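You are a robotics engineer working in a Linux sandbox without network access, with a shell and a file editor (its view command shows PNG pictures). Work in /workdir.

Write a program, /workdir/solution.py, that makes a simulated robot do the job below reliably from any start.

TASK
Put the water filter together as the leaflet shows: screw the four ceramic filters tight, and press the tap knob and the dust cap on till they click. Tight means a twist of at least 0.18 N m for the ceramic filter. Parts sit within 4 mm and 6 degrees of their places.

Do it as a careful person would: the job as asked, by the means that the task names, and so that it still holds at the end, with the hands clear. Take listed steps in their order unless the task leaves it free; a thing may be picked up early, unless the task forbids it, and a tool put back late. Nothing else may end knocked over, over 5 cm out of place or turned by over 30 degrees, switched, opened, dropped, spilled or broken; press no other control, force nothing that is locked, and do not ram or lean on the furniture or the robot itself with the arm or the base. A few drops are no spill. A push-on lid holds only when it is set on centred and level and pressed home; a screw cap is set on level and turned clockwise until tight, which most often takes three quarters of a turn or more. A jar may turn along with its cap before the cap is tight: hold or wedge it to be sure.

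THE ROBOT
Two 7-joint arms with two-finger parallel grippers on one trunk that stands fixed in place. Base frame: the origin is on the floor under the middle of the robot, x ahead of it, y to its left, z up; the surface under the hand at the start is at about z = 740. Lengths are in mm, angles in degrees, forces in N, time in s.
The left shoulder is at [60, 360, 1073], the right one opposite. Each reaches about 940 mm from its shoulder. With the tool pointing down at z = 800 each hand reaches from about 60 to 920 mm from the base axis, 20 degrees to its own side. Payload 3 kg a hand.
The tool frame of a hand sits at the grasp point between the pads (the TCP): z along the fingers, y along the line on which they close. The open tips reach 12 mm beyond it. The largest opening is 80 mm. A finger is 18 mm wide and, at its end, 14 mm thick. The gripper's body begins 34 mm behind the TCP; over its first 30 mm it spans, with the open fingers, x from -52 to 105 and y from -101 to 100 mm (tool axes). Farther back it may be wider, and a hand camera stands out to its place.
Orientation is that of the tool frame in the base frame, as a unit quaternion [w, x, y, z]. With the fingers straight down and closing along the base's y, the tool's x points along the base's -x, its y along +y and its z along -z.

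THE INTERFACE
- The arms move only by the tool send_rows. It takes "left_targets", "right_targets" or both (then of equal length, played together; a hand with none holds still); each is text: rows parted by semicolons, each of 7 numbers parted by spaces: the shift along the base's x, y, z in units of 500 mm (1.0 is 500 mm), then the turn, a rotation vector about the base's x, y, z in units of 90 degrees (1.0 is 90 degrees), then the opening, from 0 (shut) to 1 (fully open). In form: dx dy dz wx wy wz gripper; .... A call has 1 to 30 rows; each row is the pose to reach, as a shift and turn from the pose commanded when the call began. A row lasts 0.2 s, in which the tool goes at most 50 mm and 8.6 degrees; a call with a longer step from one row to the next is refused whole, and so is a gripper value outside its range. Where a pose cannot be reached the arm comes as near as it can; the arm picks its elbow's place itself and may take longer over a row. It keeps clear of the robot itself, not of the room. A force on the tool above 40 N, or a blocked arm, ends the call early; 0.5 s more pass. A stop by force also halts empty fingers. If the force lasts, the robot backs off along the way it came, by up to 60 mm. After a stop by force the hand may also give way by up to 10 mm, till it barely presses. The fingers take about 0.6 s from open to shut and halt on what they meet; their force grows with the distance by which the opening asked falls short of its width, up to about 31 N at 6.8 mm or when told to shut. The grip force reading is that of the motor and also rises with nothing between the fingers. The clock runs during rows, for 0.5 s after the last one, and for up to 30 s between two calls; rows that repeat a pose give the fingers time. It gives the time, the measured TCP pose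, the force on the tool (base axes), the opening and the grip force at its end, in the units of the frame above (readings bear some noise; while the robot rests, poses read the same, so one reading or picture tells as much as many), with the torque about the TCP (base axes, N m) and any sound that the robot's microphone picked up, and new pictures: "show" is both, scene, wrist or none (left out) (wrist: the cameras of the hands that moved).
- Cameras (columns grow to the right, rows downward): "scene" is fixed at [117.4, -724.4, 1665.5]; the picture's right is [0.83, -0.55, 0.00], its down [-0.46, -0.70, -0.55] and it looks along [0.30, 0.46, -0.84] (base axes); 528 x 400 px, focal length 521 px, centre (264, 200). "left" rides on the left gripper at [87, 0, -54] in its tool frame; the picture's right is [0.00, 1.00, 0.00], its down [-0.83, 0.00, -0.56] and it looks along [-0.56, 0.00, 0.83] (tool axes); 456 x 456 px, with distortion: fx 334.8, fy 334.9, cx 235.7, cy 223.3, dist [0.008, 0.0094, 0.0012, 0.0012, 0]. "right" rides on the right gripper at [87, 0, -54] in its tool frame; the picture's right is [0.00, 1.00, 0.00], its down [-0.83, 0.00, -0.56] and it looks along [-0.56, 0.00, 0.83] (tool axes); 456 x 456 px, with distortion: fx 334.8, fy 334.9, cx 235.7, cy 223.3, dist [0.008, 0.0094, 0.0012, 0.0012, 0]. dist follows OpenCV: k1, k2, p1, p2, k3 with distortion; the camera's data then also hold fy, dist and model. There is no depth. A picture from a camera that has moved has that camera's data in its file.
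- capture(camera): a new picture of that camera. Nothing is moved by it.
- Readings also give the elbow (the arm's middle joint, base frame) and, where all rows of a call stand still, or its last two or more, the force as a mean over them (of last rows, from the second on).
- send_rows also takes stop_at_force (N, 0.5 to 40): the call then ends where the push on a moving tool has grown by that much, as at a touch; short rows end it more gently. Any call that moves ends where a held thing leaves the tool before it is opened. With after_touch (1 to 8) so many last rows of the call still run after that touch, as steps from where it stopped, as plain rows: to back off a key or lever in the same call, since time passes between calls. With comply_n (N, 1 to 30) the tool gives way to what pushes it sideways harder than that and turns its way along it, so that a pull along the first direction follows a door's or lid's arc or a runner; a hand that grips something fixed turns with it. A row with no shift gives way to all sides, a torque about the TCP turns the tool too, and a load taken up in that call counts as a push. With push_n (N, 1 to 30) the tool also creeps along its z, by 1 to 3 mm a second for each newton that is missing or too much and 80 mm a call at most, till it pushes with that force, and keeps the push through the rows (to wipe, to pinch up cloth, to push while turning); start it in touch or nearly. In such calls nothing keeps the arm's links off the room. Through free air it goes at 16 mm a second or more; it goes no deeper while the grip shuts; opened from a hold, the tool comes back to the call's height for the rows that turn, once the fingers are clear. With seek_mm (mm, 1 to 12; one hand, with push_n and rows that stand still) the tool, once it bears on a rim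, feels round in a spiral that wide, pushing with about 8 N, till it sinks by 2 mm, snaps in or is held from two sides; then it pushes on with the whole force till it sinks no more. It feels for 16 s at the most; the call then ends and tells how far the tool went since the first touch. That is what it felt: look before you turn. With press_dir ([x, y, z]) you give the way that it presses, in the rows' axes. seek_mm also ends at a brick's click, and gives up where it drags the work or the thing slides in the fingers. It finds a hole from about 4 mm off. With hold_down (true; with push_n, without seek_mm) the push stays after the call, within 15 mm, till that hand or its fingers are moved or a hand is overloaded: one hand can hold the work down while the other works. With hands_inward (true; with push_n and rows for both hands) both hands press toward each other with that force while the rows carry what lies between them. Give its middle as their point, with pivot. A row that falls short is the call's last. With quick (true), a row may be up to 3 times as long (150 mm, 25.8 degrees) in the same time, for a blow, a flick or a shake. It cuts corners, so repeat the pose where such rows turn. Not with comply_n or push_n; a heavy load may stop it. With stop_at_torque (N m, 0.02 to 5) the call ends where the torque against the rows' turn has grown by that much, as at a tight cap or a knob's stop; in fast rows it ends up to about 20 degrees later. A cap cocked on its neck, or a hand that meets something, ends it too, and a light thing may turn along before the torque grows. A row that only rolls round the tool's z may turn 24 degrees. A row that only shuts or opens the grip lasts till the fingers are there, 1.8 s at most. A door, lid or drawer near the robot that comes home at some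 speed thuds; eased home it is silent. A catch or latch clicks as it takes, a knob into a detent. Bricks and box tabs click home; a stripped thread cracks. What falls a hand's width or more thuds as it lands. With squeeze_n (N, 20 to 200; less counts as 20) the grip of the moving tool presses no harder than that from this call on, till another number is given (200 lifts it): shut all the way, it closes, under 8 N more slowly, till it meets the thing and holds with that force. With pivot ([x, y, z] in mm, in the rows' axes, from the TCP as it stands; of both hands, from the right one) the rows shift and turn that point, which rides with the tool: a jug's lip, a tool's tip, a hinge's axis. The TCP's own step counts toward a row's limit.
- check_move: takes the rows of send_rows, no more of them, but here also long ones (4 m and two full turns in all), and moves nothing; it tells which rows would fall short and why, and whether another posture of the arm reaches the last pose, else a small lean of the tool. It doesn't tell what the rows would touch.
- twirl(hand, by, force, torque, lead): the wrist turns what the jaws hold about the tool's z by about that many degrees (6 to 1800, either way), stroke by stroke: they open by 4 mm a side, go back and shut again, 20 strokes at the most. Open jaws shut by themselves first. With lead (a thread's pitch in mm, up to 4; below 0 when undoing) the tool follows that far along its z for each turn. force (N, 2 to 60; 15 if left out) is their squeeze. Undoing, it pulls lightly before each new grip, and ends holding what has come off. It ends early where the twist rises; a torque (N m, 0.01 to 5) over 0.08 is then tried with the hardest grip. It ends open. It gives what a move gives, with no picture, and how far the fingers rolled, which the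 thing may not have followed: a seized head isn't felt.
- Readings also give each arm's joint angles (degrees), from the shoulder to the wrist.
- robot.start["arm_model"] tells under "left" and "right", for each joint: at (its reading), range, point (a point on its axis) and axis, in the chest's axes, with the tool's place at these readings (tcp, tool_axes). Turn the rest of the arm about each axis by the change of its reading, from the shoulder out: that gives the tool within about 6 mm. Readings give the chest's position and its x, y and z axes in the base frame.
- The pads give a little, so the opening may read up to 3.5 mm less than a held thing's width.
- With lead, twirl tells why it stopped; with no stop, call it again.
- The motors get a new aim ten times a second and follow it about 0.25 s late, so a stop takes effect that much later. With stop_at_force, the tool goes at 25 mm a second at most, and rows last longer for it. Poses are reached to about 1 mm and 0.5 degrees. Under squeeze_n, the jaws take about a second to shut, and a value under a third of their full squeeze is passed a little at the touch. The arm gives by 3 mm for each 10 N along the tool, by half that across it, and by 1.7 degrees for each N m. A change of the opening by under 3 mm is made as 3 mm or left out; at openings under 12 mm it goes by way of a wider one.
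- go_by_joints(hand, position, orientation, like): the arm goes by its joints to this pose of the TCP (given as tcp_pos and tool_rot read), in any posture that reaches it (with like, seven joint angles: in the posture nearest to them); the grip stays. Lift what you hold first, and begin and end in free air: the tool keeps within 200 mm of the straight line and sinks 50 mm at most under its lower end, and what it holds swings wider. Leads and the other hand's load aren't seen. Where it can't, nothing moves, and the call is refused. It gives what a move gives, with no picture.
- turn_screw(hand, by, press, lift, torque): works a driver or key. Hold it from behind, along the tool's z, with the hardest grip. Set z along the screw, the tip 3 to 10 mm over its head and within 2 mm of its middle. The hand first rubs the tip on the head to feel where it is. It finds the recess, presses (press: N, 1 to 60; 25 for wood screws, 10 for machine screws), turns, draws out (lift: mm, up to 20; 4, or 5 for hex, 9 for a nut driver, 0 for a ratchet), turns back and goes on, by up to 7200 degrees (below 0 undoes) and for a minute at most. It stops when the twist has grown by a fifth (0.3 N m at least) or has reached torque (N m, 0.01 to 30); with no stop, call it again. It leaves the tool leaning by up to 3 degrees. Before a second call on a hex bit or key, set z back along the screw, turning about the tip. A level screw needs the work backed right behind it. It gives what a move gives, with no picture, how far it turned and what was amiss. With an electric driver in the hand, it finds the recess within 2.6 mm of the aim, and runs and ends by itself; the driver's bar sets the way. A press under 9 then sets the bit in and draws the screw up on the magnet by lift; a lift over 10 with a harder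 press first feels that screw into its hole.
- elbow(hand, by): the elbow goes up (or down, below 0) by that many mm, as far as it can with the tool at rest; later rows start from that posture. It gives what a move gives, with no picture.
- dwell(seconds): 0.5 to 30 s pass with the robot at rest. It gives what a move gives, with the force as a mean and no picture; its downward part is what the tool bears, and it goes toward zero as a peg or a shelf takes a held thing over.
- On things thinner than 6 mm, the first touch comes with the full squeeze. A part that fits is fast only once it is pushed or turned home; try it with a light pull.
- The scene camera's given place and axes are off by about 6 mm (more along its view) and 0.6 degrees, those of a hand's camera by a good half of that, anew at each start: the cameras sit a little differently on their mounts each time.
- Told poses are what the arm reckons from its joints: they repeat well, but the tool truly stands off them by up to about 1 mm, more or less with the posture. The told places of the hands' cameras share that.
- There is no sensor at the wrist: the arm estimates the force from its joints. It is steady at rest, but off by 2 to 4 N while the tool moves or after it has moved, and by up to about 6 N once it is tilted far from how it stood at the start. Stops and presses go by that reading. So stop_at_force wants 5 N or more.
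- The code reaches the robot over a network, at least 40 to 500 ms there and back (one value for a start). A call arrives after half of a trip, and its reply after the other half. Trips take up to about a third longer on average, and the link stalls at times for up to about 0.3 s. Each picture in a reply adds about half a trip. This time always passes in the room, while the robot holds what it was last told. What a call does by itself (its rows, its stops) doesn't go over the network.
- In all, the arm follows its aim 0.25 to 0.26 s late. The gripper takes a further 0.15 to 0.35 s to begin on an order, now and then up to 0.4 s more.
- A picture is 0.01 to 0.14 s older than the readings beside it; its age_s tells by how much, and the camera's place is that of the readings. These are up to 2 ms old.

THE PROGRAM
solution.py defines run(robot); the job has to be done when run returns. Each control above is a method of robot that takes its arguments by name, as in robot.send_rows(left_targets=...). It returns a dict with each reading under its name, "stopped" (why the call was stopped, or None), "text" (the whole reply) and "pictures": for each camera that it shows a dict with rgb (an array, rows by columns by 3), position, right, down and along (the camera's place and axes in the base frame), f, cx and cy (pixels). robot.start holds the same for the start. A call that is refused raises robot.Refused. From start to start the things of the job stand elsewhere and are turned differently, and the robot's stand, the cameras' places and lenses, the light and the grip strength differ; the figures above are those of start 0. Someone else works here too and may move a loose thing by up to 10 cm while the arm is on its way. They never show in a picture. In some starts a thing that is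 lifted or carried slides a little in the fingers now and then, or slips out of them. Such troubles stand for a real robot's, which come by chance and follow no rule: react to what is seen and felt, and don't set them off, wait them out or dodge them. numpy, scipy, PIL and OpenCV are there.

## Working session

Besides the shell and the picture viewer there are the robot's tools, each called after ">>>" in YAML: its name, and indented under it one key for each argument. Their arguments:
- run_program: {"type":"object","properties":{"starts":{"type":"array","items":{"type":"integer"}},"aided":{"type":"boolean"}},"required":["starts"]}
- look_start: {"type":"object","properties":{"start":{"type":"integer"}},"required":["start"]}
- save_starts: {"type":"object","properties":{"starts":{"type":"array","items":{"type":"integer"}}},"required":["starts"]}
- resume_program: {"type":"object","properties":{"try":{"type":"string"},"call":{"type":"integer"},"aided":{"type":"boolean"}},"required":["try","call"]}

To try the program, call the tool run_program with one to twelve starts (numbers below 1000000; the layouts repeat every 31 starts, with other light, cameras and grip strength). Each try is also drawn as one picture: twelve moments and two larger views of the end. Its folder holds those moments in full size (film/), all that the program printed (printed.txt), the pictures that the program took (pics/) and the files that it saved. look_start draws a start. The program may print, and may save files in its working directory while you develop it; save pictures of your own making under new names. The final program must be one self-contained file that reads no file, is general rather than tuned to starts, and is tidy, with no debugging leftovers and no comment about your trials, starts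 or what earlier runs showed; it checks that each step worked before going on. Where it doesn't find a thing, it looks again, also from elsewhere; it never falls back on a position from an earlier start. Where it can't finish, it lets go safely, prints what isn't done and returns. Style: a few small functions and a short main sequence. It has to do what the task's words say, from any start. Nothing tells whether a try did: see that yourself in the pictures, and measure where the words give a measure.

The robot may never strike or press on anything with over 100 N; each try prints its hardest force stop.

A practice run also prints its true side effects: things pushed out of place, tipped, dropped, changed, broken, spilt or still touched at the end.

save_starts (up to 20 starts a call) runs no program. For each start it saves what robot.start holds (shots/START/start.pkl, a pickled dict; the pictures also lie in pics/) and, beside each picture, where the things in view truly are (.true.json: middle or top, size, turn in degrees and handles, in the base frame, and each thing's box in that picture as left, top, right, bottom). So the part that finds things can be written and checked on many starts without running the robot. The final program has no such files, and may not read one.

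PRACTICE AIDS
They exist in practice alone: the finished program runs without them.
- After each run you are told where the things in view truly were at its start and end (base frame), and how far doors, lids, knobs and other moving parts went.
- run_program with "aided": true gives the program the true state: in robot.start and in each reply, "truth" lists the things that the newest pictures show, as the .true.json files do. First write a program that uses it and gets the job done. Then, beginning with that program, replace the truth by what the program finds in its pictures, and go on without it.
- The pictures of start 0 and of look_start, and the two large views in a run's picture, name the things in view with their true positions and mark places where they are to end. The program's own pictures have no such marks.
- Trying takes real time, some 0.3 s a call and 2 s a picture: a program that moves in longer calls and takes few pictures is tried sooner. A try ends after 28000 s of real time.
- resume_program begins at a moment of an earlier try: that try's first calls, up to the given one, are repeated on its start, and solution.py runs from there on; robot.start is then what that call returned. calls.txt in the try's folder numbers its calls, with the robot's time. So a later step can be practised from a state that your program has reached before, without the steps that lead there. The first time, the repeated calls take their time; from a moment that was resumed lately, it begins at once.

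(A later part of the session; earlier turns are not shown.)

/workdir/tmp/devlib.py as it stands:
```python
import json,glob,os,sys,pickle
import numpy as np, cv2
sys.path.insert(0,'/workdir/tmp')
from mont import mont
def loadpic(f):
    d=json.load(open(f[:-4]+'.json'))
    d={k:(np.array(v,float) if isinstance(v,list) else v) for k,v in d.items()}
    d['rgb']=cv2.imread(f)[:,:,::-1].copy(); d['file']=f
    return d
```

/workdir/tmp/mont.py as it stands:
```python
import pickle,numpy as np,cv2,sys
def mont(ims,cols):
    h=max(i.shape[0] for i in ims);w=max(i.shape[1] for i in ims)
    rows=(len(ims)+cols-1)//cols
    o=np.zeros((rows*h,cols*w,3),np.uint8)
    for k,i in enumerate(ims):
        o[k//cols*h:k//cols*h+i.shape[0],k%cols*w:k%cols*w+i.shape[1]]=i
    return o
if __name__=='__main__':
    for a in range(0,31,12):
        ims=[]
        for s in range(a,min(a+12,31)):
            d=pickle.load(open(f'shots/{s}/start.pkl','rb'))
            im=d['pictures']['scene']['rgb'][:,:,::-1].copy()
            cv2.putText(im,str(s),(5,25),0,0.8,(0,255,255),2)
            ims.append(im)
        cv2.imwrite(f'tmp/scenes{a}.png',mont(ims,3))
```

```bash
cd /workdir; cat src/f_hand.py src/h_moves.py
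```

```text
SWEEP = 250


def crowding(room, least, easy):
    """A cost that is nothing for more room than easy and endless for less than least."""
    return np.where(room < least, np.inf, 6 * (np.maximum(easy - room, 0) / (easy - least)) ** 2)


class Arm:
    """One arm with its hand and camera. While it holds a part, grasp is that part's pose in the tool frame
    and width its size between the fingers.
    The offset brings the TCP's readings into line with the places told for the camera."""

    def __init__(self, robot, side, scene):
        self.robot, self.side, self.scene, self.sign = robot, side, scene, 1 if side == "left" else -1
        self.linkage, self.camera, self.asked = Linkage(robot.start, side), Camera(robot.start["pictures"][side]), 80
        self.berth = pose([330, 560 * self.sign, 1220], turn(Z, 30 * self.sign) @ DOWN)
        self.columns = [Block(pose(self.linkage.points[1] * (1, mirror, 1) - 170 * Z), [0, 0, 170], margin)
                        for mirror, margin in ((1, 80), (-1, 148))]  # the two arms stand on these
        self.other, self.held, self.grasp, self.barred = None, None, None, []
        self.width, self.clicked, self.offset, self.chance = 0, False, np.zeros(3), np.random.default_rng(0)
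        self.note(robot.start)

    def note(self, reply):
        side = self.side
        self.tool = pose(reply[side + "_tcp_pos"] + self.offset, Rotation.from_quat(np.roll(reply[side + "_tool_rot"], -1)).as_matrix())
        self.q, self.opening = np.array(reply[side + "_joint angles"]), reply[side + "_opening"]
        self.push = reply[side + "_contact_force"][2]
        self.clicked |= bool(re.search("heard:.*(snap|click)", reply["text"]))
        if self.held:
            self.held.T = self.tool @ self.grasp
            if "left the tool" in (reply["stopped"] or ""):
                part, self.held = self.held, None
                raise Trouble(f"the {part.kind} slipped")
        return reply

    def call(self, control, **arguments):
        try:
            return self.note(getattr(self.robot, control)(**arguments))
        except self.robot.Refused as refusal:
            raise Refusal(f"the {self.side} arm refused: {refusal}") from None

    def rows(self, changes, **options):
        text = ";".join(" ".join(f"{value:.5f}" for value in (*change / np.repeat([500, 90], 3), self.asked / 80)) for change in changes)
        return self.call("send_rows", **{self.side + "_targets": text}, **options)

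    def slide(self, goal, step=25, **options):
        """Moves the tool straight to the goal, by at most step in each row."""
        change = difference(self.tool, goal)
        count = min(int(max(np.linalg.norm(change[:3]) / step, np.linalg.norm(change[3:]) / 6)) + 1, 30)
        return self.rows(np.outer(np.arange(1, count + 1) / count, change), **options)

    def land(self, goal, force):
        """Slides to the goal more and more slowly, so that a touch near it is gentle."""
        self.rows(np.outer(1 - np.linspace(1, 0, 15)[1:] ** 2, difference(self.tool, goal)), stop_at_force=force)

    def grip(self, opening, **options):
        self.asked = opening
        return self.rows(np.zeros((3, 6)), **options)

    @property
    def gripping(self):
        return self.opening > self.asked + 0.5

    def ease(self):
        """Takes most of a lasting downward push off."""
        if self.push > 8:
            self.rows([np.r_[0.25 * self.push * Z, 0, 0, 0]])

    def roll(self, degrees, step, **options):
        """Turns the tool clockwise as seen from above."""
        return self.rows(np.outer(np.linspace(0, degrees, int(abs(degrees) / step) + 2)[1:], [0, 0, 0, 0, 0, -1]), **options)

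    @property
    def leeway(self):
        """How far the wrist may still turn clockwise, out of its whole SWEEP."""
        return SWEEP / 2 + self.sign * (self.q[6] - (self.linkage.low[6] + self.linkage.high[6]) / 2)

    def carrying(self, target, height):
        """The tool's pose with the held part that high above the target."""
        return pose(height * Z) @ target @ inverse(self.grasp)

    def view(self):
        picture = self.robot.capture(camera=self.side)["pictures"][self.side]
        change = carry(camera_pose(picture), TCP) - self.tool[:3, 3]
        self.offset, self.tool = self.offset + change, moved(self.tool, change)
        return View(picture, self.camera, self.tool, self.opening)

    def load(self):
        """Spheres in the tool frame that cover the hand and what it holds."""
        skin = carry(self.grasp, some(150, self.held.shape.skin)[0]) if self.held else np.zeros((0, 3))
        return np.r_[hand_spheres(self.opening), np.insert(skin, 3, 2, axis=1)]

    def bulk(self, q):
        """For each posture, spheres that roughly cover the forearm and the hand."""
        return np.concatenate([self.linkage.spheres(q), placed(self.linkage.forward(q)[0], np.array([[0, 0, -60, 115]]))], axis=1)

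    def own_gaps(self, q):
        """For each posture, about how far the arm keeps from the columns and from the other arm."""
        own, other = self.bulk(q), self.other.bulk(self.other.q[None])[0]
        apart = np.linalg.norm(own[:, :, None, :3] - other[:, :3], axis=3) - own[:, :, None, 3] - other[:, 3]
        return np.minimum(apart.min((1, 2)), gaps(own[:, :-1], self.columns).min(1))

    def rate(self, goals, starts, costs, slack=1):
        """Adds to the costs of tool poses that of the best posture in which the arm slides there from the starts.
        Gives these costs and the postures at the starts. Poses that exceed the best by the slack are passed over."""
        totals, chosen = np.full(len(goals), np.inf), np.zeros((len(goals), 7))
        for batch in np.array_split(np.argsort(costs), len(costs) // 80 + 1):
            batch = batch[costs[batch] < totals.min() + slack]
            if not len(batch):
                break
            postures, strain = self.linkage.postures(goals[batch])
            index, variant = np.nonzero(np.isfinite(strain))
            if not len(index):
                continue
            q, strain, index = postures[index, variant], strain[index, variant], batch[index]
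            q_start, reached = self.linkage.solve(starts[index], q)
            room = gaps(self.linkage.spheres(q), self.scene.things() + self.scene.ground + self.columns).min(1)
            total = (costs[index] + np.maximum(strain, self.linkage.strain(q_start)) + np.where(reached, 0, np.inf)
                     + crowding(room, 5, 40) + np.abs(q - self.q).sum(1) / 400 + 2 * self.scene.mishaps * self.chance.random(len(q))
                     + sum(30 * (np.abs(q_start - barred).max(1) < 20) for barred in self.barred))
            for i in np.argsort(-total):
                totals[index[i]], chosen[index[i]] = total[i], q_start[i]
        return totals, chosen

    def route_cost(self, route):
        """Grows with the length of a way through these postures, the more where it runs low or near things."""
        q = np.concatenate([np.linspace(a, b, int(np.abs(b - a).max() / 2) + 2) for a, b in zip(route, route[1:])])
        balls = np.concatenate([placed(self.linkage.forward(q)[0], self.load()), self.linkage.spheres(q)], axis=1)
        room = gaps(balls, self.scene.things() + self.scene.ground).min(1)
        if room.min() < min(8, room[0] - 1, room[-1] - 1):
            return np.inf
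        room = np.minimum(room, self.own_gaps(q) + 10)
        steps = np.diff(balls[:, :, :3], axis=0)
        low = np.maximum(MAT + 130 - balls[1:, :, 2].min(1), 0) / 20
        return (np.linalg.norm(steps, axis=2).max(1) * (1 + (np.maximum(50 - room[1:], 0) / 12) ** 2)
                + np.linalg.norm(steps[:, :, :2], axis=2).max(1) * low).sum() + 60 * len(route)

    def roomier(self, tool, reach):
        """No shift if the hand has room at this pose, or else the level one of that length that gives it the most."""
        shifts = np.array([pose()] + [pose(reach * turn(Z, yaw) @ X) for yaw in range(0, 360, 30)])
        return shifts[gaps(placed(shifts @ tool, self.load()), self.scene.things()).min(1).clip(max=40).argmax()]

    def routes(self, q, attempt):
        """Ways to the posture q: straight, or raised at the start, the middle and the end; wider ones with each attempt."""
        ends = np.array([self.q, (self.q + q) / 2, q])
        raised = np.array([self.roomier(pose(40 * Z) @ tool, 40 + 15 * attempt) @ pose(height * Z) @ tool
                           for tool in self.linkage.forward(ends)[0] for height in (30, 110, 200, 320)])
        scattered = np.repeat(ends, 4, axis=0) + 6 * attempt * self.chance.normal(size=(12, 7))
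        starts, middles, finishes = self.linkage.solve(raised, scattered)[0].reshape(3, 4, 7)
        routes = [[self.q, *a, *b, q] for a in ([], *starts[:, None]) for b in ([], *finishes[:, None])]
        routes += [[self.q, starts[0], a, b, q] for a, b in zip(starts[2:], finishes[:2])]
        routes += [[self.q, a, b, finishes[0], q] for a, b in zip(starts[:2], finishes[2:])]
        return routes + [[self.q, a, middle, b, q] for a, b in zip(starts, finishes) for middle in middles[1:]]

    def travel(self, goal, q):
        """Takes the tool to the goal, in about that posture, over whatever is in the way."""
        for attempt in range(6):
            routes = self.routes(q, attempt)
            costs = [self.route_cost(route) * (1 + attempt * self.chance.random()) for route in routes]
            if np.isfinite(min(costs)):
                with contextlib.suppress(Refusal):
                    return self.follow(routes[np.argmin(costs)], goal)
        self.barred.append(q)
        raise Trouble(f"the {self.side} arm finds no free way")

    def follow(self, route, goal):
        stops = np.concatenate([np.linspace(a, b, int(np.abs(b - a).max() / 60) + 2)[1:] for a, b in zip(route, route[1:])])
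        for tool, posture in zip([*self.linkage.forward(stops)[0][:-1], goal], stops):
            reply = self.call("go_by_joints", hand=self.side, position=(tool[:3, 3] - self.offset).tolist(), like=posture.tolist(),
                              orientation=np.roll(Rotation.from_matrix(tool[:3, :3]).as_quat(), 1).tolist())
            if reply["stopped"]:
                raise Trouble(f"the {self.side} arm was stopped: {reply['stopped']}")

    def go_near(self, goals, costs):
        """Travels to the cheapest of the tool poses that is in free air. Gives its index."""
        room = gaps(placed(goals, self.load()), self.scene.things() + self.scene.ground + self.columns).min(1)
        costs, postures = self.rate(goals, goals, costs + crowding(room, 15, 50))
        if not np.isfinite(costs.min()):
            raise Trouble(f"the {self.side} arm cannot get there")
        self.travel(goals[costs.argmin()], postures[costs.argmin()])
        return costs.argmin()

    def look_at(self, point, distance, azimuth=0, elevation=70):
        """A view of the point from about that distance, looking along about that direction."""
        changes = np.array(list(itertools.product((0, 40, 100), (0, -15, 15, -35, 35, -60, 60), (0, -10, 10, -20, -30))))
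        goals = []
        for far, aside, down in changes + (distance, azimuth, elevation):
            looking, hand = turn(Z, aside) @ turn(Y, down) @ X, turn(Z, aside) @ turn(Y, down - 56) @ DOWN
            goals.append(pose(point - far * looking - hand @ [87, 0, -54], hand))
        self.go_near(np.array(goals), np.abs(changes) @ [0.04, 0.08, 0.15])
        return self.view()

    @property
    def parked(self):
        return np.linalg.norm(self.tool[:3, 3] - self.berth[:3, 3]) < 20

    def park(self):
        """Goes out of the other arm's way."""
        if not self.parked:
            self.go_near(self.berth[None], np.zeros(1))

# ---------------------------------------------------------------- planning a pick and a put

# The height on a part's axis at which the fingers take it, and its width there.
FROM_TOP = {"black": (76, 18), "beige": (76, 18), "plate": (31, 13.8), "washer": (13, 29.8), "filter": (76, 25.6),
            "clear": (86, 3.1), "lid": (24.8, 54), "cup": (27, 54), "plug": (36.5, 33), "cap": (14.5, 54)}
FROM_SIDE = {"knob": (28, 25.6), "filter": (38, 37.4), "black": (38, 39.8), "beige": (38, 39.8), "plug": (22, 33),
             "cup": (23, 54), "cap": (13, 54)}
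FROM_BELOW = {"knob": (5, 14.4), "cup": (8, 54), "cap": (3, 54)}
# For lying parts in tight spots: by one end, or with the fingers turned by 90 degrees, by both ends.
AWKWARD = {"knob": [(17, 34, 90)], "plug": [(17.5, 35, 90)], "filter": [(72, 25.6, 0), (12, 37.6, 0)],
           "black": [(72, 18, 0), (12, 39.8, 0)], "beige": [(72, 18, 0), (12, 39.8, 0)]}
Plan = collections.namedtuple("Plan", "cost arm part way grip width opening look q")
Put = collections.namedtuple("Put", "cost target hover q final")

# A seat lies at an offset from an earlier part. A part hovers over it so high, and is clear of it down to the entry height.
Seat = collections.namedtuple("Seat", "kind base offset hover entry")
SEATS = [Seat("knob", "tank", (*TAP, 64), 45, 26),
         *[Seat(kind, "tank", (*SOCKETS[kind], 50), 110, 26) for kind in ("beige", "black")],
         Seat("plate", "tank", (0, 0, 133), 45, 14),
         *[Seat("washer", "plate", (*stud, 11), 55, 27) for stud in STUDS],
         *[Seat("filter", "plate", (*stud, 19), 90, 20) for stud in STUDS],
         Seat("clear", "plate", (0, 0, 11), 110, 18),
         Seat("lid", "clear", (0, 0, 91), 45, 14),
         Seat("cup", "lid", (0, 0, 13), 45, 20),
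         Seat("plug", "cup", (0, 0, 4), 50, 29),
         Seat("cap", "cup", (0, 0, 27), 45, 20)]


def backed(T, distance):
    return T @ pose([0, 0, -distance])


def spun(T, step):
    """T turned about its own z in steps of so many degrees."""
    return np.array([T @ pose(rotation=turn(Z, yaw)) for yaw in range(0, 360, step)])


def grips(part):
    """Ways to hold the part, each as (the tool's pose in the part's frame, the width between the fingers, a cost)."""
    if part.kind in FROM_TOP and part.axis[2] > 0.6:
        height, width = FROM_TOP[part.kind]
        sides, slants = (-73.3, 73.3) if part.kind == "clear" else (0,), (0,) if part.kind == "filter" else (0, -12, 12, -24, 24, -36, 36)
        return [(backed(pose([0, y, height - 9], turn(Y, slant) @ DOWN), 9 + back), width, back + abs(slant) / 8)
                for y in sides for slant in slants for back in (0, 2)]
    if part.kind in FROM_BELOW and part.axis[2] < -0.6:
        height, width = FROM_BELOW[part.kind]
        return [(backed(pose([0, 0, height], turn(Y, slant) @ DOWN), back), width, back / 4 + abs(slant) / 50)
                for slant in (-145, -135, -125, 125, 135, 145) for back in (0, 4)]
    if part.kind in FROM_SIDE:
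        height, width = FROM_SIDE[part.kind]
        ways = [(height, width, 0, slant, back, 0) for slant in (-72, -64, -56, 42, 48, 56, 64, 72, 90) for back in (0, 4, 7)]
        ways += [(*hold, slant, 2, 4) for hold in [(height, width, 0), *AWKWARD.get(part.kind, [])]
                 for slant in ((-90, 90) if hold[2] else (-116, -90, -64, 64, 90, 116))]
        return [(backed(pose([0, 0, height], turn(Y, slant) @ DOWN @ turn(Z, spin)), back), width, back / 4 + cost)
                for height, width, spin, slant, back, cost in ways]
    return []


def hand_costs(arm, goals, opening, part=None, way=(0, 15, 40, 70)):
    """How crowded the open hand is at these tool poses and on its way there along its fingers."""
    balls = np.concatenate([placed(backed(goals, distance), hand_spheres(opening)) for distance in way], axis=1)
    scene, finger = arm.scene, np.tile(np.arange(balls.shape[1] // len(way)) < 2 * len(FINGER), len(way))
    sure = gaps(balls, scene.ground + scene.stack + [part] * bool(part))
    unsure = gaps(balls, [thing for thing in scene.loose + scene.fixtures if thing is not part] + arm.columns)
    return (crowding(sure[:, finger].min(1), -1, 2.5) / 2 + crowding(unsure[:, finger].min(1), 0.5, 10)
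            + crowding(np.minimum(sure, unsure)[:, ~finger].min(1), 3, 20))


def pick_plans(arm, part):
    """For each way to hold the part, the best plan for this arm to take it; the cheapest first."""
    plans, best = [], {}
    rolls = range(0, 360, 15) if abs(part.axis[2]) > 0.6 else (0, 180, -12, 12, 168, 192, -24, 24, 156, 204)
    turns = np.array([pose(rotation=turn(Z, heading(part.T[2, :2]) + roll)) for roll in rolls])
    for way, (grip, width, cost) in enumerate(grips(part)):
        goals, openings = part.T @ turns @ grip, np.minimum(width + np.array([22, 14, 8]), 80)
        costs = np.array([hand_costs(arm, goals, opening, part) + extra for opening, extra in zip(openings, (0, 0.5, 2.5))])
        costs += cost + 12 * goals[:, 2, 1] ** 2
        plans += [Plan(total + extra, arm, part, way, tool, width, opening, look, None) for look, extra in ((90, 0), (45, 3))
                  for total, tool, opening in zip(costs.min(0), turns @ grip, openings[costs.argmin(0)]) if np.isfinite(total)]
    if plans:
        costs, postures = arm.rate(np.array([part.T @ plan.grip for plan in plans]), np.array([backed(part.T @ plan.grip, plan.look) for plan in plans]),
                                   np.array([plan.cost for plan in plans]), 1 + 8 * (part.detours + arm.scene.mishaps > 0))
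        for i in np.argsort(costs)[:np.isfinite(costs).sum()]:
            best.setdefault(plans[i].way, plans[i]._replace(cost=costs[i], q=postures[i]))
    return list(best.values())


def named(scene, kind):
    return next(part for part in scene.stack if part.kind == kind)


def place_of(scene, seat):
    return named(scene, seat.base).T @ pose(seat.offset)


def free_spots(arm, part):
    """Points on the mat with room for the part around them, each with a cost. Every second time that a part
    is set down, it is rather handed over to the other arm."""
    scene, places, spots = arm.scene, np.insert(grid(20).reshape(-1, 2), 2, MAT, axis=1), []
    wanted = 520, arm.sign * (-130 if part.detours % 2 else 230)
    room = gaps(np.insert(places + 5 * Z, 3, part.shape.radius, axis=1), scene.things(part))
    inside = (scene.mat.half[:2] - np.abs(carry(inverse(scene.mat.T), places)[:, :2])).min(1) > part.shape.radius + 25
    costs = np.where(inside, crowding(room, 15, 90) + np.linalg.norm(places[:, :2] - wanted, axis=1) / 150, np.inf)
    while len(spots) < 5 and np.isfinite(costs.min()):
        spots.append((places[costs.argmin()], costs.min()))
        costs[np.linalg.norm(places - spots[-1][0], axis=1) < 70] = np.inf
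    return spots


def destinations(arm, part, grip, seat):
    """Groups of poses that a part held like this could be given: the seat, standing on the mat, or lying on it.
    Each group is (poses, their costs, the height to hover at, whether this is the seat)."""
    if seat and (part.kind != "filter" or angle(grip[:3, 2], -Z) < 8):
        yield spun(place_of(arm.scene, seat), 90 if part.kind == "plate" else 15), 0, seat.hover, True
    spots, lying = free_spots(arm, part), turn(Y, 90) @ turn(Z, -heading(grip[:3, 2]))
    for rotation, detour, possible in ((np.eye(3), 8 * (part.axis[2] > 0.6), part.kind != "knob"), (lying, 14, part.kind in FROM_SIDE)):
        if possible and spots:
            poses = [resting(part.kind, turn(Z, yaw) @ rotation, place) for place, _ in spots for yaw in range(0, 360, 30)]
            yield np.array(poses), np.repeat([cost + detour * (1 + part.detours) for _, cost in spots], 12), 50, False


def put_plan(arm, part, grip, width, seat, limit=np.inf):
    """The best place for a part that is held like this, if there is one that costs less than the limit."""
    best = Put(limit, None, None, None, False)
    for targets, costs, hover, final in destinations(arm, part, grip, seat):
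        if np.min(costs) + 1 < best.cost:
            goals = targets @ grip
            costs = costs + np.maximum(hand_costs(arm, pose(1.5 * Z) @ goals, width + 9),
                                       hand_costs(arm, pose(hover / 2 * Z) @ goals, width, way=(0,)))
            costs, postures = arm.rate(goals, pose(hover * Z) @ goals, np.where(costs < best.cost, costs, np.inf))
            if costs.min() < best.cost:
                best = Put(costs.min(), targets[costs.argmin()], hover, postures[costs.argmin()], final)
    return best if best.hover else None


def choose(arms, parts, seat):
    """The plan, if any, to pick one of the parts and bring it nearer to the seat, or just away, at the least cost."""
    least, best = np.inf, None
    for part, arm in sorted(itertools.product(parts, arms), key=lambda pair: -pair[1].sign * pair[0].middle[1] - 2000 * (pair[0].axis[2] > 0.6)):
        for plan in pick_plans(arm, part):
            if plan.cost + 2 < least and (put := put_plan(arm, part, plan.grip, plan.width, seat, least - plan.cost)):
                least, best = plan.cost + put.cost, plan
        if least < 8 and not arm.scene.mishaps:
            break
    if best: log("plan", best.part.kind, best.part.middle.round(), least, best.cost, best.arm.side, angle(best.grip[:3, 2], -Z), best.q.round())
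    return best


def blockers(arms, parts, seat):
    """The loose parts that are in the way of the best grip on one of these."""
    scene = arms[0].scene
    loose, scene.loose = scene.loose, parts
    plan, scene.loose = choose(arms, parts, seat), loose
    if not plan:
        return []
    balls = placed(np.array([backed(plan.part.T @ plan.grip, distance) for distance in (0, 30, 70)]), hand_spheres(plan.opening))
    return [part for part in loose if part is not plan.part and gaps(balls, [part]).min() < 5]


def shoves(arm, part):
    """Ways to push the part into the open with the shut fingers, a lying one only lengthwise: the tool's poses
    at the start and at the end, and the costs."""
    scene, skin, ways = arm.scene, carry(part.T, part.shape.skin), []
    hands = [turn(Z, yaw) @ turn(Y, slant) @ DOWN for yaw in range(0, 360, 15) for slant in range(-45, 46, 15)]
    for yaw in range(0, 360, 45) if abs(part.axis[2]) > 0.6 else heading(part.axis) + np.array([0, 180]):
        ahead = turn(Z, yaw) @ X
        behind = part.middle + ahead * (((skin - part.middle) @ ahead).min() - 22)
        tip = np.r_[behind[:2], skin[:, 2].min() + min(np.ptp(skin[:, 2]) / 2 + 2, 16)]
        starts = np.array([backed(pose(tip, hand), 9) for hand in hands])
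        costs = hand_costs(arm, starts, 0, part)
        scene.loose.remove(part)
        for distance in range(25, 126, 25):
            ends, room = pose(distance * ahead) @ starts, gaps(np.insert(skin + distance * ahead, 3, 0, axis=1), scene.stack + scene.fixtures).min()
            costs = np.maximum(costs, hand_costs(arm, ends, 0, way=(0,)) + crowding(room, -3, 5))
            astray = max(scene.mat.distance(part.middle + distance * ahead - 20 * Z), 0)
            ways.append((starts, ends, costs + crowding(room, 5, 60) + astray / 3 + 1500 / distance))
        scene.loose.append(part)
    return map(np.concatenate, zip(*ways))
```

```bash
cd /workdir; ls runs | tail -12; cat tmp/mv.py; grep -n "" runs/035_start169/printed.txt | sed -n '95,150p' | cut -c1-200
```

```text
033_start141
033_start144
034_start139
034_start140
034_start141
034_start144
035_start159
035_start169
035_start170
035_start171
035_start172
035_start175
import sys;sys.path.insert(0,'/workdir/tmp')
from vlib import *
# mv.py size cols run:i,j run:k ...
size,cols=int(sys.argv[1]),int(sys.argv[2]);ims=[]
for a in sys.argv[3:]:
    r,idx=a.split(':')
    for i in map(int,idx.split(',')):
        v=loadview(r,abs(i));ps=([v.held] if v.held else [])+[p for p in v.parts if np.linalg.norm(p.middle-v.eye)<400]
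        im=draw(v,ps if i>=0 else [],size=size);cv2.putText(im,r[-2:]+':'+str(i),(size//2-30,16),0,.6,(0,255,255),2);ims.append(im)
ims+=[0*ims[0]]*(-len(ims)%cols)
cv2.imwrite('/workdir/tmp/a.png',np.vstack([np.hstack(ims[i:i+cols]) for i in range(0,len(ims),cols)]))
```

```bash
cd /workdir; grep -n "" runs/035_start169/printed.txt | grep -n -i "washer\|plate\|Trouble" | sed -n '1,70p' | cut -c1-190
```

```text
1:1:Trouble: the black does not sit as it should
2:2:Trouble: the washer does not sit as it should
3:3:Trouble: the washer slipped
4:4:Trouble: the washer is not where it was
5:5:Trouble: no washer was found
6:6:Trouble: the washer is not where it was
7:7:Trouble: no washer was found
8:8:Trouble: no washer was found
9:9:Trouble: no washer was found
10:10:Not done: the step 'mount' kept failing; washer not mounted; washer not mounted; filter not mounted; filter not mounted; filter not mounted; filter not mounted; clear not mounted; lid 
```

```bash
cd /workdir; export OMP_NUM_THREADS=1; python tmp/mv.py 450 3 035_start169:81,82,83,84,-81,-84
```

```text
(no output)
```

View /workdir/tmp/a.png

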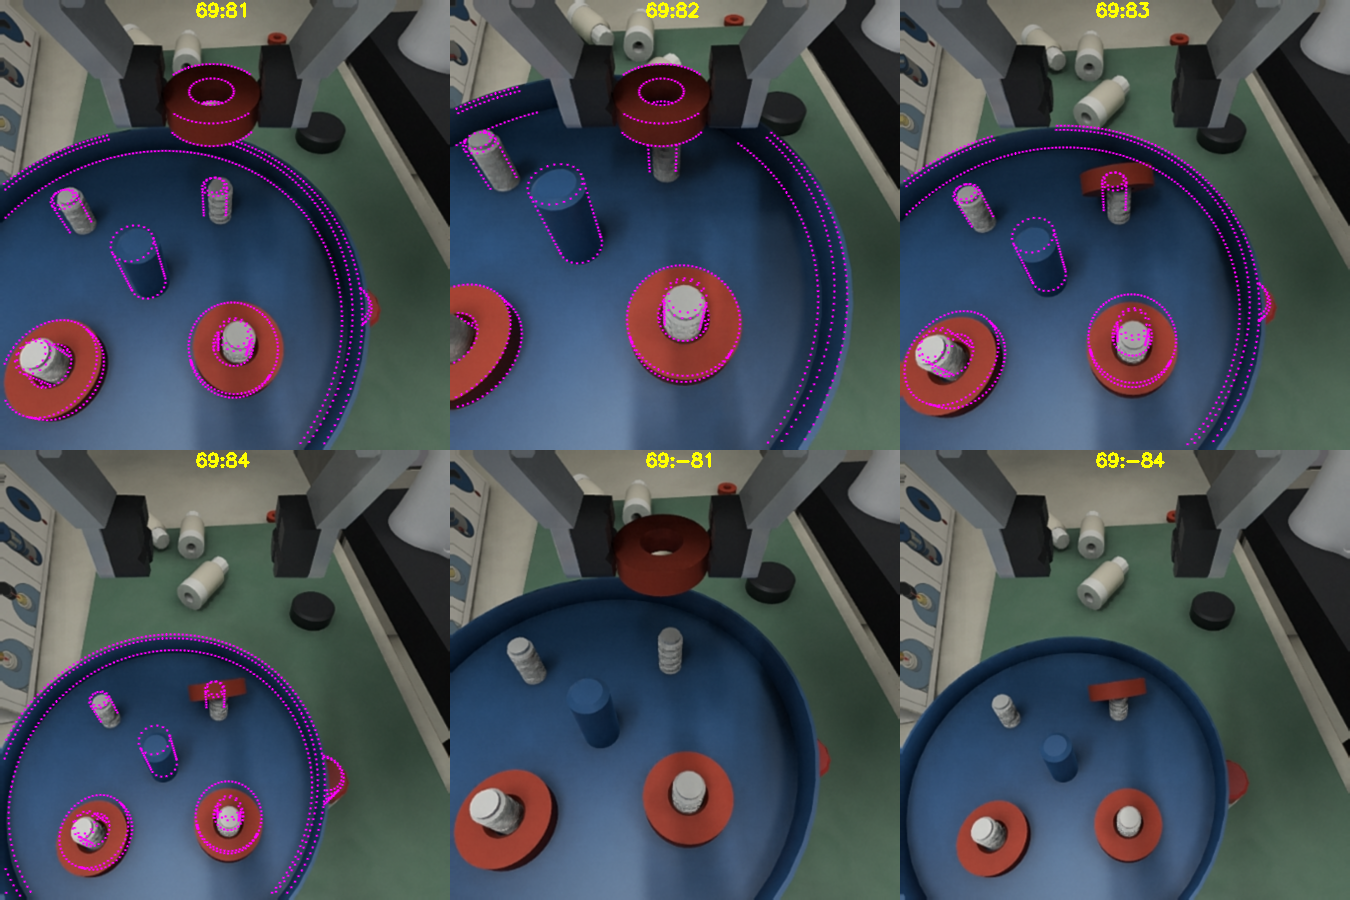

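```bash
cd /workdir; ls runs/035_start169 | head -20 | tr '\n' ' '; cat tmp/lg.sh; grep -n "washer\|plate\|TROUB" runs/035_start169/log.txt | sed -n '8,60p' | cut -c1-170
```

```text
calls.txt film film.png log.txt pics printed.txt solution.py state_117.pkl state_144.pkl state_183.pkl state_198.pkl state_227.pkl state_253.pkl state_276.pkl state_343.pkl state_377.pkl state_423.pkl state_460.pkl state_498.pkl state_52.pkl #!/bin/sh
# lg.sh RUN from,to  : compact log
sed -n "$2p" /workdir/runs/$1/log.txt | sed 's/; the comm[^[]*\[/ [/; s/stopped in row //; s/(right hand): //; s/(left hand): //; s/the force on the tool changed by as much as was asked/force/; s/the torque grew by the amount asked/torque/; s/send_rows //; s/stop_at_//g' | cut -c1-${3:-150}
85:v60 135 grasp plate 0.32 [-0.   0.  -0.  -0.1 -0.1  0.1] opening 13.9
87:v61 136 grasp plate 0.37 [ 0.  -0.1  0.   0.1  0.1  0.1] opening 13.9
91:v62v63 137 inspect plate 0.65 [ 0.7 -0.4  0.2 -0.   0.   0.2]
92: 137 == ('washer', 'plate', (30, 30, 11)) wall 511 call 227
93: 140 plan washer [ 553. -103.  753.] 2.52 1.58 right 0.0 [ 18.  22.   9. 126.  -6.  33. -25.]
94:v64 141 look washer 0.79 0.79 [ 2.  -0.5 -0.2 -0.   0.  -0. ]
95:v65 141 look washer 0.77 0.77 [ 0.3 -0.  -0.6  0.  -0.   0. ]
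97:v66 142 grasp washer 0.58 [-0.1  0.1 -0.7 -0.   0.   0. ] opening 28.6
100:v67 143 grasp washer 0.63 [-0.   0.1  0.  -0.   0.   0. ] opening 28.6
102: 144 base plate 0.51 [ 2.7 -0.7 -0.7 -0.   0.   0.3]
103:v68 144 grasp washer 0.62 [-0.1 -0.1 -0.  -0.   0.  -0. ] opening 28.6
105: 144 base plate 0.53 [ 0.1  0.2 -0.6  0.  -0.   0.4]
107:v69v70 145 inspect washer 0.75 [ 0.8  0.1  0.   0.  -0.  -0. ]
108: 145 == ('washer', 'plate', (-30, 30, 11)) wall 554 call 253
109: 148 plan washer [407. -78. 753.] 2.0 1.55 right 0.0 [ 19.   8.  19. 148.  -7.  25. -37.]
110:v71 149 look washer 0.74 0.74 [ 2.2 -0.8 -0.2 -0.  -0.  -0. ]
111:v72 149 look washer 0.78 0.78 [ 0.1  0.4 -1.  -0.   0.  -0. ]
113:v73 149 grasp washer 0.68 [-0.  -0.1 -1.2 -0.  -0.  -0. ] opening 28.8
116:v74 150 grasp washer 0.59 [-0.   0.2  0.1 -0.  -0.  -0. ] opening 28.8
118: 150 base plate 0.59 [ 0.5 -0.3  0.3  0.  -0.   0.3]
119:v75 151 grasp washer 0.6 [-0.  -0.  -0.1 -0.  -0.  -0. ] opening 28.8
121: 151 base plate 0.6 [-0.  -0.1  0.1  0.  -0.   0.1]
123:v76v77 151 inspect washer 0.75 [ 0.2  0.1 -0.   0.   0.  -0. ]
124: 151 == ('washer', 'plate', (-30, -30, 11)) wall 592 call 276
125: 155 plan washer [ 269. -255.  753.] 3.07 2.19 left 0.0 [ 60.  34.  12. 104. -10.  42. -34.]
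126:v78 156 look washer 0.86 0.86 [-1.8  0.1  0.1  0.  -0.   0. ]
127:v79 156 look washer 0.91 0.91 [ 0.1  0.1  0.2 -0.  -0.   0. ]
129:v80 156 grasp washer 0.72 [-0.   0.2 -0.5  0.1 -0.   0. ] opening 28.6
132:v81 158 grasp washer 0.74 [-0.  0.  0.  0. -0.  0.] opening 28.6
134: 158 base plate 0.46 [-1.1 -0.3  0.2  0.  -0.   0.5]
135:v82 158 grasp washer 0.76 [-0.  0.  0.  0.  0.  0.] opening 28.6
137: 160 base plate 0.42 [ 0.  -0.  -0.1 -0.   0.  -0.1]
160:v83v84 160 inspect washer 0.24 [-1.3  0.8 13.6  3.5  0.2 -0.1]
161: 160 TROUBLE the washer does not sit as it should
162:v85v86v87v88 165 base plate 0.76 [-0.8  3.  -0.2 -0.   0.  -1.6]
163: 169 == ('washer', 'plate', (-30, -30, 11)) wall 698 call 343
164: 172 plan washer [ 320. -412.  744.] 13.2 9.53 left 12.0 [ 60.  58.  15.  67.  -8.  47. -32.]
165:v89 172 look washer 0.9 0.9 [-2.1 -0.2 -0.   0.   0.  -0. ]
166:v90 172 look washer 0.86 0.8 [0.2 0.4 0.6 0.  0.  0. ]
168:v91 173 grasp washer 0.78 [-0.1  0.1 -0.4 -0.1  0.1  0. ] opening 27.8
171:v92 174 grasp washer 0.84 [-0.   0.   0.  -0.1  0.   0. ] opening 27.8
173: 174 base plate 0.53 [-0.4 -0.3  0.1 -0.  -0.   0. ]
174:v93 175 grasp washer 0.18 [-0.2 -0.  -0.8  0.  -0.  -0. ] opening 27.8
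176: 176 base plate 0.52 [ 0.7 -0.1  0.7  0.  -0.   0.1]
177: 176   REFUSED send_rows [29.0, 11.0, 7.0, 128.0, 10.0, 49.0, -136.0] -> 0 0 the washer slipped
178: 176 TROUBLE the washer slipped
179:v94v95v96v97 181 base plate 0.75 [-1.   0.5 -0.9 -0.   0.  -0.7]
180: 185 == ('washer', 'plate', (-30, -30, 11)) wall 761 call 377
181: 187 plan washer [470.  32. 896.] 7.05 1.27 left 0.0 [ 31.   2.   8. 129.  -0.  50. -63.]
182:v98 189 look washer 0.34 0.4 [-5.9  6.4 12.4 13.8 31.5 -1.1]
183: 189 TROUBLE the washer is not where it was
184:v99v100v101v102 195 base plate 0.74 [-0.1 -0.   0.1 -0.  -0.   0. ]
185:v103v104v105v106v107v108v109v110v111v112 206 base plate 0.65 [-0.  -0.3  0.5 -0.  -0.   0. ]
```

```bash
cd /workdir; ./tmp/lg.sh 035_start169 135,160 170; echo; grep -h "down" runs/03[15]_*/log.txt runs/029*/log.txt | wc -l; for r in runs/029* runs/031* runs/035*; do awk -v r=$r '/==/{k=$3} / down /{n++} /inspect washer/{printf "%d ", n} /==/{n=0} END{print r}' $r/log.txt; done
```

```text
v82 158 grasp washer 0.76 [-0.  0.  0.  0.  0.  0.] opening 28.6
 158      truth-est [ 1.2 -0.7  0. ] tilt 1 0
 160 base plate 0.42 [ 0.  -0.  -0.1 -0.   0.  -0.1]
 160   call 297 {'force': 10} | 10 force [] [-0.8, 1.1, 0.0] [459.9  37.6 918.2]
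 160 down [-0.7 -0.7 13.7  0.3  0.2  0.2] 0.0
 160   call 300 {'force': 10} | 5 force [] [0.0, 0.1, 0.6] [460.2  38.4 918.5]
 160 down [-0.4 -0.1 14.  -0.2  0.1 -0.3] 0.6
 160   call 303 {'force': 10} | 5 force [] [-3.7, -0.7, -0.1] [461.3  37.1 920.1]
 160 down [ 0.8 -1.3 15.6  0.2 -0.3  0.2] -0.1
 160   call 306 {'force': 10} | 6 force [] [-2.1, -1.8, -0.7] [460.9  39.  919.1]
 160 down [ 0.3  0.6 14.6  0.   0.1  0.2] -0.7
 160   call 309 {'force': 10} | 6 force [] [-0.4, 0.1, 0.0] [460.   39.5 918. ]
 160 down [-0.6  1.1 13.5  0.1  0.  -0.2] 0.0
 160   call 312 {'force': 10} | 6 force [] [-0.5, 1.3, -0.2] [459.4  38.8 917.4]
 160 down [-1.1  0.4 12.9 -0.  -0.2  0.2] -0.2
 160   call 315 {'force': 10} | 6 force [] [-0.8, -0.6, -0.3] [459.9  37.  917.5]
 160 down [-0.7 -1.4 13.  -0.1  0.2 -0.2] -0.3
 160   call 318 {'force': 10} | 6 force [] [-1.6, -0.7, -0.8] [461.2  37.1 916.8]
 160 down [ 0.7 -1.3 12.3 -0.  -0.4  0.3] -0.8
 160   call 321 {'force': 10} | 5 force [] [-2.9, -3.2, 0.7] [462.6  37.2 918.7]
 160 down [ 2.  -1.2 14.2 -0.1  0.2 -0.3] 0.7
 160   call 324 {'force': 10} | 6 force [] [-0.4, -0.4, 0.9] [462.5  38.3 917.6]
 160 down [ 1.9 -0.1 13.1  0.   0.1 -0. ] 0.9
 160   call 327 {'force': 10} | 8 force [] [-2.4, -1.8, 2.6] [460.5  40.  914.7]
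 160 down [-0.1  1.5 10.2 -0.2  0.1 -0.1] 2.6
v83v84 160 inspect washer 0.24 [-1.3  0.8 13.6  3.5  0.2 -0.1]

368
1 1 1 1 runs/029_start101
1 1 1 1 runs/029_start105
1 1 1 1 runs/029_start111
1 1 1 1 runs/029_start114
1 1 1 1 runs/029_start93
1 1 1 1 runs/031_start127
runs/031_start128
1 1 1 1 runs/031_start129
1 1 1 1 runs/031_start130
1 1 1 1 runs/031_start135
1 1 1 1 runs/031_start137
1 1 12 1 1 runs/035_start159
1 1 11 runs/035_start169
1 1 1 1 runs/035_start170
runs/035_start171
1 1 1 1 runs/035_start172
1 1 1 1 runs/035_start175
```

```bash
cd /workdir; cat tmp/vlib.py; cat tmp/t33.py | head -40; cat mk.sh; ls src tmp/*.py | tr '\n' ' '
```

```text
import sys;sys.path.insert(0,'/workdir/tmp')
from devlib import *
for _f in sorted(glob.glob('/workdir/src/[a-z]_*.py')): exec(compile(open(_f).read(),_f,'exec'))
NAMES={'steel filter tank':'tank','black cartridge':'black','beige cartridge':'beige','blue filter plate':'plate','red rubber washer':'washer','white filler cup':'cup','yellow felt plug':'plug','red tap knob':'knob','ceramic filter':'filter','black dust cap':'cap','clear upper tank':'clear','blue filter lid':'lid'}
NOM=pose([87,0,-53],np.array([[0,1,0],[-.827,0,-.562],[-.562,0,.827]]).T)
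def truthpart(t):
    k=NAMES[t['name']];R=turn(Z,t['yaw'])@turn(X,t['tilt'] if t['tilt']>60 else 0);c=np.array(t['centre'])
    if k=='tank': R=turn(Z,t['yaw']-90);c=c-17.5*R@X
    p=Part(k,pose(c-R@Z*SHAPES[k].height/2,R));p.tilt=t['tilt'];return p
def truthparts(T):
    P=[]
    for t in [t for t in T[::-1] if t["name"] in NAMES]:
        p=truthpart(t)
        if not any(q.kind==p.kind and np.linalg.norm(q.middle-p.middle)<10 for q in P): P.append(p)
    return P
def loadsurvey(f):
    S=pickle.load(open(f,'rb'));cams={h:Camera(dict(rgb=cv2.imread(f[:-10]+f'pics/000_{h}.png')[:,:,::-1])) for h in('left','right')};V=[]
    for i,s in enumerate(S['shots']):
        v=View(s['pic'],cams[s['side']],s['tool'] if 'tool' in s else camera_pose(s['pic'])@inverse(NOM),s.get('opening',80));v.side=s['side'];v.tag=s.get('tag','survey' if i<12 else 'tank');V.append(v)
    return V,truthparts(S['truth']),cams
SURVEYS=sorted(glob.glob('/workdir/runs/*/survey.pkl'))
def draw(v,parts,others=(),crop=None,size=300,col=(255,0,255),zoom=1.4):
    im=np.clip(v.image[:,:,::-1],0,255).astype(np.uint8);pts=[v.project(v.edges(p,[o for o in (*parts,*others) if o is not p],2)[0]) for p in parts]
    lo=np.zeros(2);s=size/456
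    if crop is not None:
        u=v.project(carry(crop.T,crop.shape.skin));sz=(u.max(0)-u.min(0)).max()*zoom;lo=(u.max(0)+u.min(0))/2-sz/2;s=size/sz
    im=cv2.warpAffine(im,np.array([[s,0,-s*lo[0]],[0,s,-s*lo[1]]]),(size,size),flags=cv2.INTER_CUBIC)
    for u in (np.concatenate(pts) if pts else []): cv2.circle(im,tuple(((u-lo)*s*16).astype(int)),9,col,-1,cv2.LINE_AA,4)
    return im[::-1,::-1].copy()
from mont import mont
def loadview(run,i):
    d=pickle.load(open(glob.glob(f'/workdir/runs/{run}*')[0]+'/v%03d.pkl'%i,'rb'));c=Camera(d['pic']);c.gains=d['gains'];
    if 'mount' in d: c.tilt=difference(pose(),d['mount'])[3:];c.pads=carry(inverse(d['mount']),PADS)
    else: c.pads,c.tilt=d['pads'],d['tilt']
    v=View(d['pic'],c,d['tool'],d['opening']);v.d=d;v.tool=d['tool'];v.held=d['held'] and Part(*d['held']);v.parts=[Part(*p) for p in d['parts']];return v
def showviews(run,idx,size=380,cols=4,overlay=True,out='/workdir/tmp/a.png'):
    ims=[]
    for i in idx:
        v=loadview(run,i);ps=([v.held] if v.held else [])+[p for p in v.parts if np.linalg.norm(p.middle-v.eye)<320]
        im=draw(v,ps if overlay else [],size=size);cv2.putText(im,str(i),(size//2-15,16),0,.6,(0,255,255),2);ims.append(im)
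    cv2.imwrite(out,mont(ims,cols))
import sys,time;sys.path.insert(0,'/workdir/tmp')
from vlib import *
def sceneof(v):
    d=v.d['snap'];s=Scene();s.mat=Block(*d['mat']);s.fixtures=[Block(*b) for b in d['leaf']];s.stack=[Part(*p) for p in d['stack']];s.loose=[Part(*p) for p in d['loose']];return s
def case(run,idx,kind,truth=''):
    V=[loadview(run,i) for i in idx];s=sceneof(V[-1]);s.mishaps=1
    if COUNTS[kind]==1: s.loose=[p for p in s.loose if p.kind!=kind]
    G=[];old=s.sift
    def sift(g,l): G[:]=g;return old(g,l)
    s.sift=sift;t0=time.time();F=s.search(kind,V,1)
    print(run,kind,truth,'->',[(round(float(sc),2),p.middle.round().astype(int).tolist(),round(angle(p.axis,Z))) for sc,p in sorted(G,key=lambda e:-e[0]) if s.has_room(p,[])][:4],'%.0fs'%(time.time()-t0),flush=True)
    return V,s,F
if __name__=='__main__':
  for c in [('031_start128',range(36,40),'beige','184,-305,742 72'),('031_start128',range(36,50),'beige','184,-305,742 72'),('032_start140',range(22,26),'knob','368,-516,757 180'),('032_start140',range(100,104),'beige','539,-26,843 29'),
          ('032_start139',range(28,32),'cup','679,-201,766 90'),('032_start141',range(112,116),'cup','559,8,822 59'),('032_start138',range(94,98),'cup','575,-105,769 26')]: case(*c)
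#!/bin/sh
cd /workdir && cat src/[a-z]_*.py tmp/dev_head2.py tmp/dev_main.py "$@" > solution.py
tmp/ba.py tmp/base0.py tmp/dev_head.py tmp/dev_head2.py tmp/dev_main.py tmp/dev_survey.py tmp/devlib.py tmp/droptest.py tmp/e1.py tmp/ed.py tmp/exp1.py tmp/exp2.py tmp/exp3.py tmp/exp4.py tmp/exp5.py tmp/fliptest.py tmp/geo.py tmp/h.py tmp/kin0.py tmp/mkstate.py tmp/mock.py tmp/mocksol.py tmp/mocktest.py tmp/mont.py tmp/mv.py tmp/rect.py tmp/shape0.py tmp/show.py tmp/slips.py tmp/sum.py tmp/survey.py tmp/sv.py tmp/t1.py tmp/t10.py tmp/t11.py tmp/t12.py tmp/t13.py tmp/t14.py tmp/t15.py tmp/t16.py tmp/t2.py tmp/t20.py tmp/t21.py tmp/t22.py tmp/t23.py tmp/t24.py tmp/t25.py tmp/t26.py tmp/t27.py tmp/t28.py tmp/t29.py tmp/t3.py tmp/t30.py tmp/t31.py tmp/t32.py tmp/t33.py tmp/t34.py tmp/t4.py tmp/t5.py tmp/t6.py tmp/t7.py tmp/t8.py tmp/t9.py tmp/tr.py tmp/u1.py tmp/u10.py tmp/u2.py tmp/u3.py tmp/u4.py tmp/u5.py tmp/u6.py tmp/u7.py tmp/u8.py tmp/u9.py tmp/vlib.py tmp/yaw.py  src: a_head.py b_parts.py c_vision.py d_arm.py e_scene.py f_hand.py g_survey.py h_moves.py i_steps.py 
```

```bash
cd /workdir; grep -n "base plate\|inspect washer\|plan washer\|TROUB" runs/035_start159/log.txt | sed -n '1,24p' | cut -c1-130; grep -n " down " runs/035_start159/log.txt | sed -n '7,20p'
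```

```text
82: 145 plan washer [ 413. -413.  756.] 6.1 4.71 right 12.0 [  7.  -3. -15. 162.  -9.  23.  10.]
91: 149 base plate 0.33 [-0.3 -0.1 -0.7 -0.   0.  -0.3]
94: 150 base plate 0.32 [-0.  -0.1  0.  -0.  -0.  -0. ]
96:v59v60 150 inspect washer 0.78 [-0.5  0.5 -0.1 -0.   0.  -0. ]
98: 152 plan washer [ 480. -177.  753.] 2.2 1.63 right 0.0 [ 10.  10.  13. 146.  -5.  25. -49.]
107: 155 base plate 0.62 [-0.4 -0.2 -0.7  0.  -0.   0.5]
110: 156 base plate 0.56 [ 0.2  0.2 -0.4  0.   0.  -0. ]
112:v66v67 156 inspect washer 0.82 [-1.2  0.1 -0.   0.   0.   0. ]
114: 160 plan washer [ 369. -100.  753.] 2.32 1.94 right 0.0 [ 35.   3.   5. 156.  -1.  22. -34.]
117: 161 TROUBLE the washer is not where it was
118:v70v71v72v73 165 base plate 0.69 [ 0.2  0.3 -0.   0.  -0.   0. ]
120: 176 plan washer [ 352. -180.  753.] 3.23 2.26 left 0.0 [ 62.  29.  -1. 113.   1.  38.   3.]
129: 180 base plate 0.44 [-1.3 -0.3  0.3  0.  -0.   0.3]
132: 181 base plate 0.31 [ 0.2 -0.5 -0.2  0.  -0.   0.2]
157:v79v80 181 inspect washer 0.25 [-0.2  5.3 12.8 16.  -1.7 -0. ]
158: 181 TROUBLE the washer does not sit as it should
159:v81v82v83v84 188 base plate 0.67 [ 1.8  2.   1.  -0.   0.  -3.7]
161: 196 plan washer [461. -10. 911.] 5.42 1.56 left 0.0 [ 40.  25.  17.  96. -29.  88. -48.]
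170: 199 base plate 0.62 [-0.2  0.4  0.9  0.  -0.   0.4]
173: 200 base plate 0.47 [-0.1  0.3  0.5  0.   0.   0. ]
175:v90v91 201 inspect washer 0.87 [-0.9  0.8 -0.1 -0.   0.   0. ]
177: 203 plan washer [ 283. -512.  744.] 9.43 8.42 right 24.0 [ -5.   2. -30. 156.   3.  46.   0.]
181: 204 TROUBLE the fingers did not get hold of the washer
182:v94v95v96v97 208 base plate 0.66 [ 0.3 -0.8 -0.4 -0.   0.  -0.7]
111: 156 down [-0.  -0.3  0.4 -0.1  0.1 -0.1] 3.9
134: 181 down [-0.2  0.3 14.3 -0.  -0.2  0. ] -1.0
136: 181 down [-0.1  0.5 13.8  0.2  0.2  0. ] 0.6
138: 181 down [ 1.5  0.2 13.8 -0.1 -0.1  0. ] 0.9
140: 181 down [ 1.2  1.4 13.6  0.2  0.3  0. ] 1.4
142: 181 down [-0.7  1.2 15.   0.  -0.1  0. ] -0.6
144: 181 down [-1.   0.2 14.6  0.  -0.1  0. ] -0.4
146: 181 down [-0.8 -1.5 14.8  0.2  0.3  0. ] -0.2
148: 181 down [ 0.3 -1.4 15.  -0.1 -0.1  0. ] 0.0
150: 181 down [ 3.  -0.9 17.5 -0.1 -0.1  0. ] -0.4
152: 181 down [ 3.   1.5 20.2  0.2  0.4  0.1] -0.9
154: 181 down [ 0.5  2.6 10.7 -0.  -0.1  0. ] 0.9
156: 181 down [-0.8  2.7 10.2 -0.  -0.1  0. ] -1.6
174: 200 down [-0.5  0.3 -0.6  0.3 -0.1 -0.1] 4.5
```

```bash
cd /workdir; export OMP_NUM_THREADS=1 OPENBLAS_NUM_THREADS=1; cat tmp/dev_main.py | head -80
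```

```text
# dev wrappers
_survey,_mount,_run=survey,mount,run
def survey(arms):
    robot=arms[0].robot;scene=arms[0].scene;ARMS[:]=arms
    key='/workdir/tmp/cache3_'+hashlib.md5(np.round(robot.start['pictures']['right']['position']+robot.start['pictures']['left']['position'],1).tobytes()).hexdigest()[:8]+'.pkl'
    if RESUME: restore(RESUME[0],arms);SEATS[:]=SEATS[len(scene.stack)-1:]
    elif USE_CACHE and os.path.exists(key): restore(pickle.load(open(key,'rb')),arms)
    else:
        _survey(arms);pickle.dump(snapshot(robot),open(key,'wb'))
    log([(p.kind,*p.middle.round().astype(int).tolist()) for p in scene.stack+scene.loose])
    log('leaflet',[carry(b.T,box_corners((-b.half[0],b.half[0]),(-140,),(100,))).round().tolist() for b in scene.fixtures])
def mount(arms,seat):
    checkpoint(arms[0].robot,seat[:3]);_mount(arms,seat)
    if TRUTH and seat.kind in('clear','cap'):
        two_views([a for a in arms if not a.parked][0])
        log('truth',[(t['name'][-9:],*np.round(t['centre']).astype(int).tolist(),int(t['yaw']),t['tilt']) for t in TRUTH if (t['centre'][2]>810 and 'washer' not in t['name'])])
_centre=centre
def centre(arms):
    checkpoint(arms[0].robot,('centre',0));_centre(arms)
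    if TRUTH: log('final',[(t['name'][-9:],*np.round(t['centre']).astype(int).tolist(),int(t['yaw'])) for t in TRUTH if (t['centre'][2]>810 and t['name'][-4:] in('tank','late',' lid',' cup',' cap'))])
RESUME=[];USE_CACHE=True
def run(robot):
    if robot.start['time_s']>0:
        d=pickle.load(open(open('/workdir/tmp/resume.txt').read().strip(),'rb'));d=d.get('snap',d);CALLS[0]=d['calls'];RESUME.append(d)
        robot.start={**robot.start,**d['start'],'pictures':pickle.load(open('/workdir/shots/0/start.pkl','rb'))['pictures']}
    hook(robot);_run(robot);log('end',CALLS[0])
```

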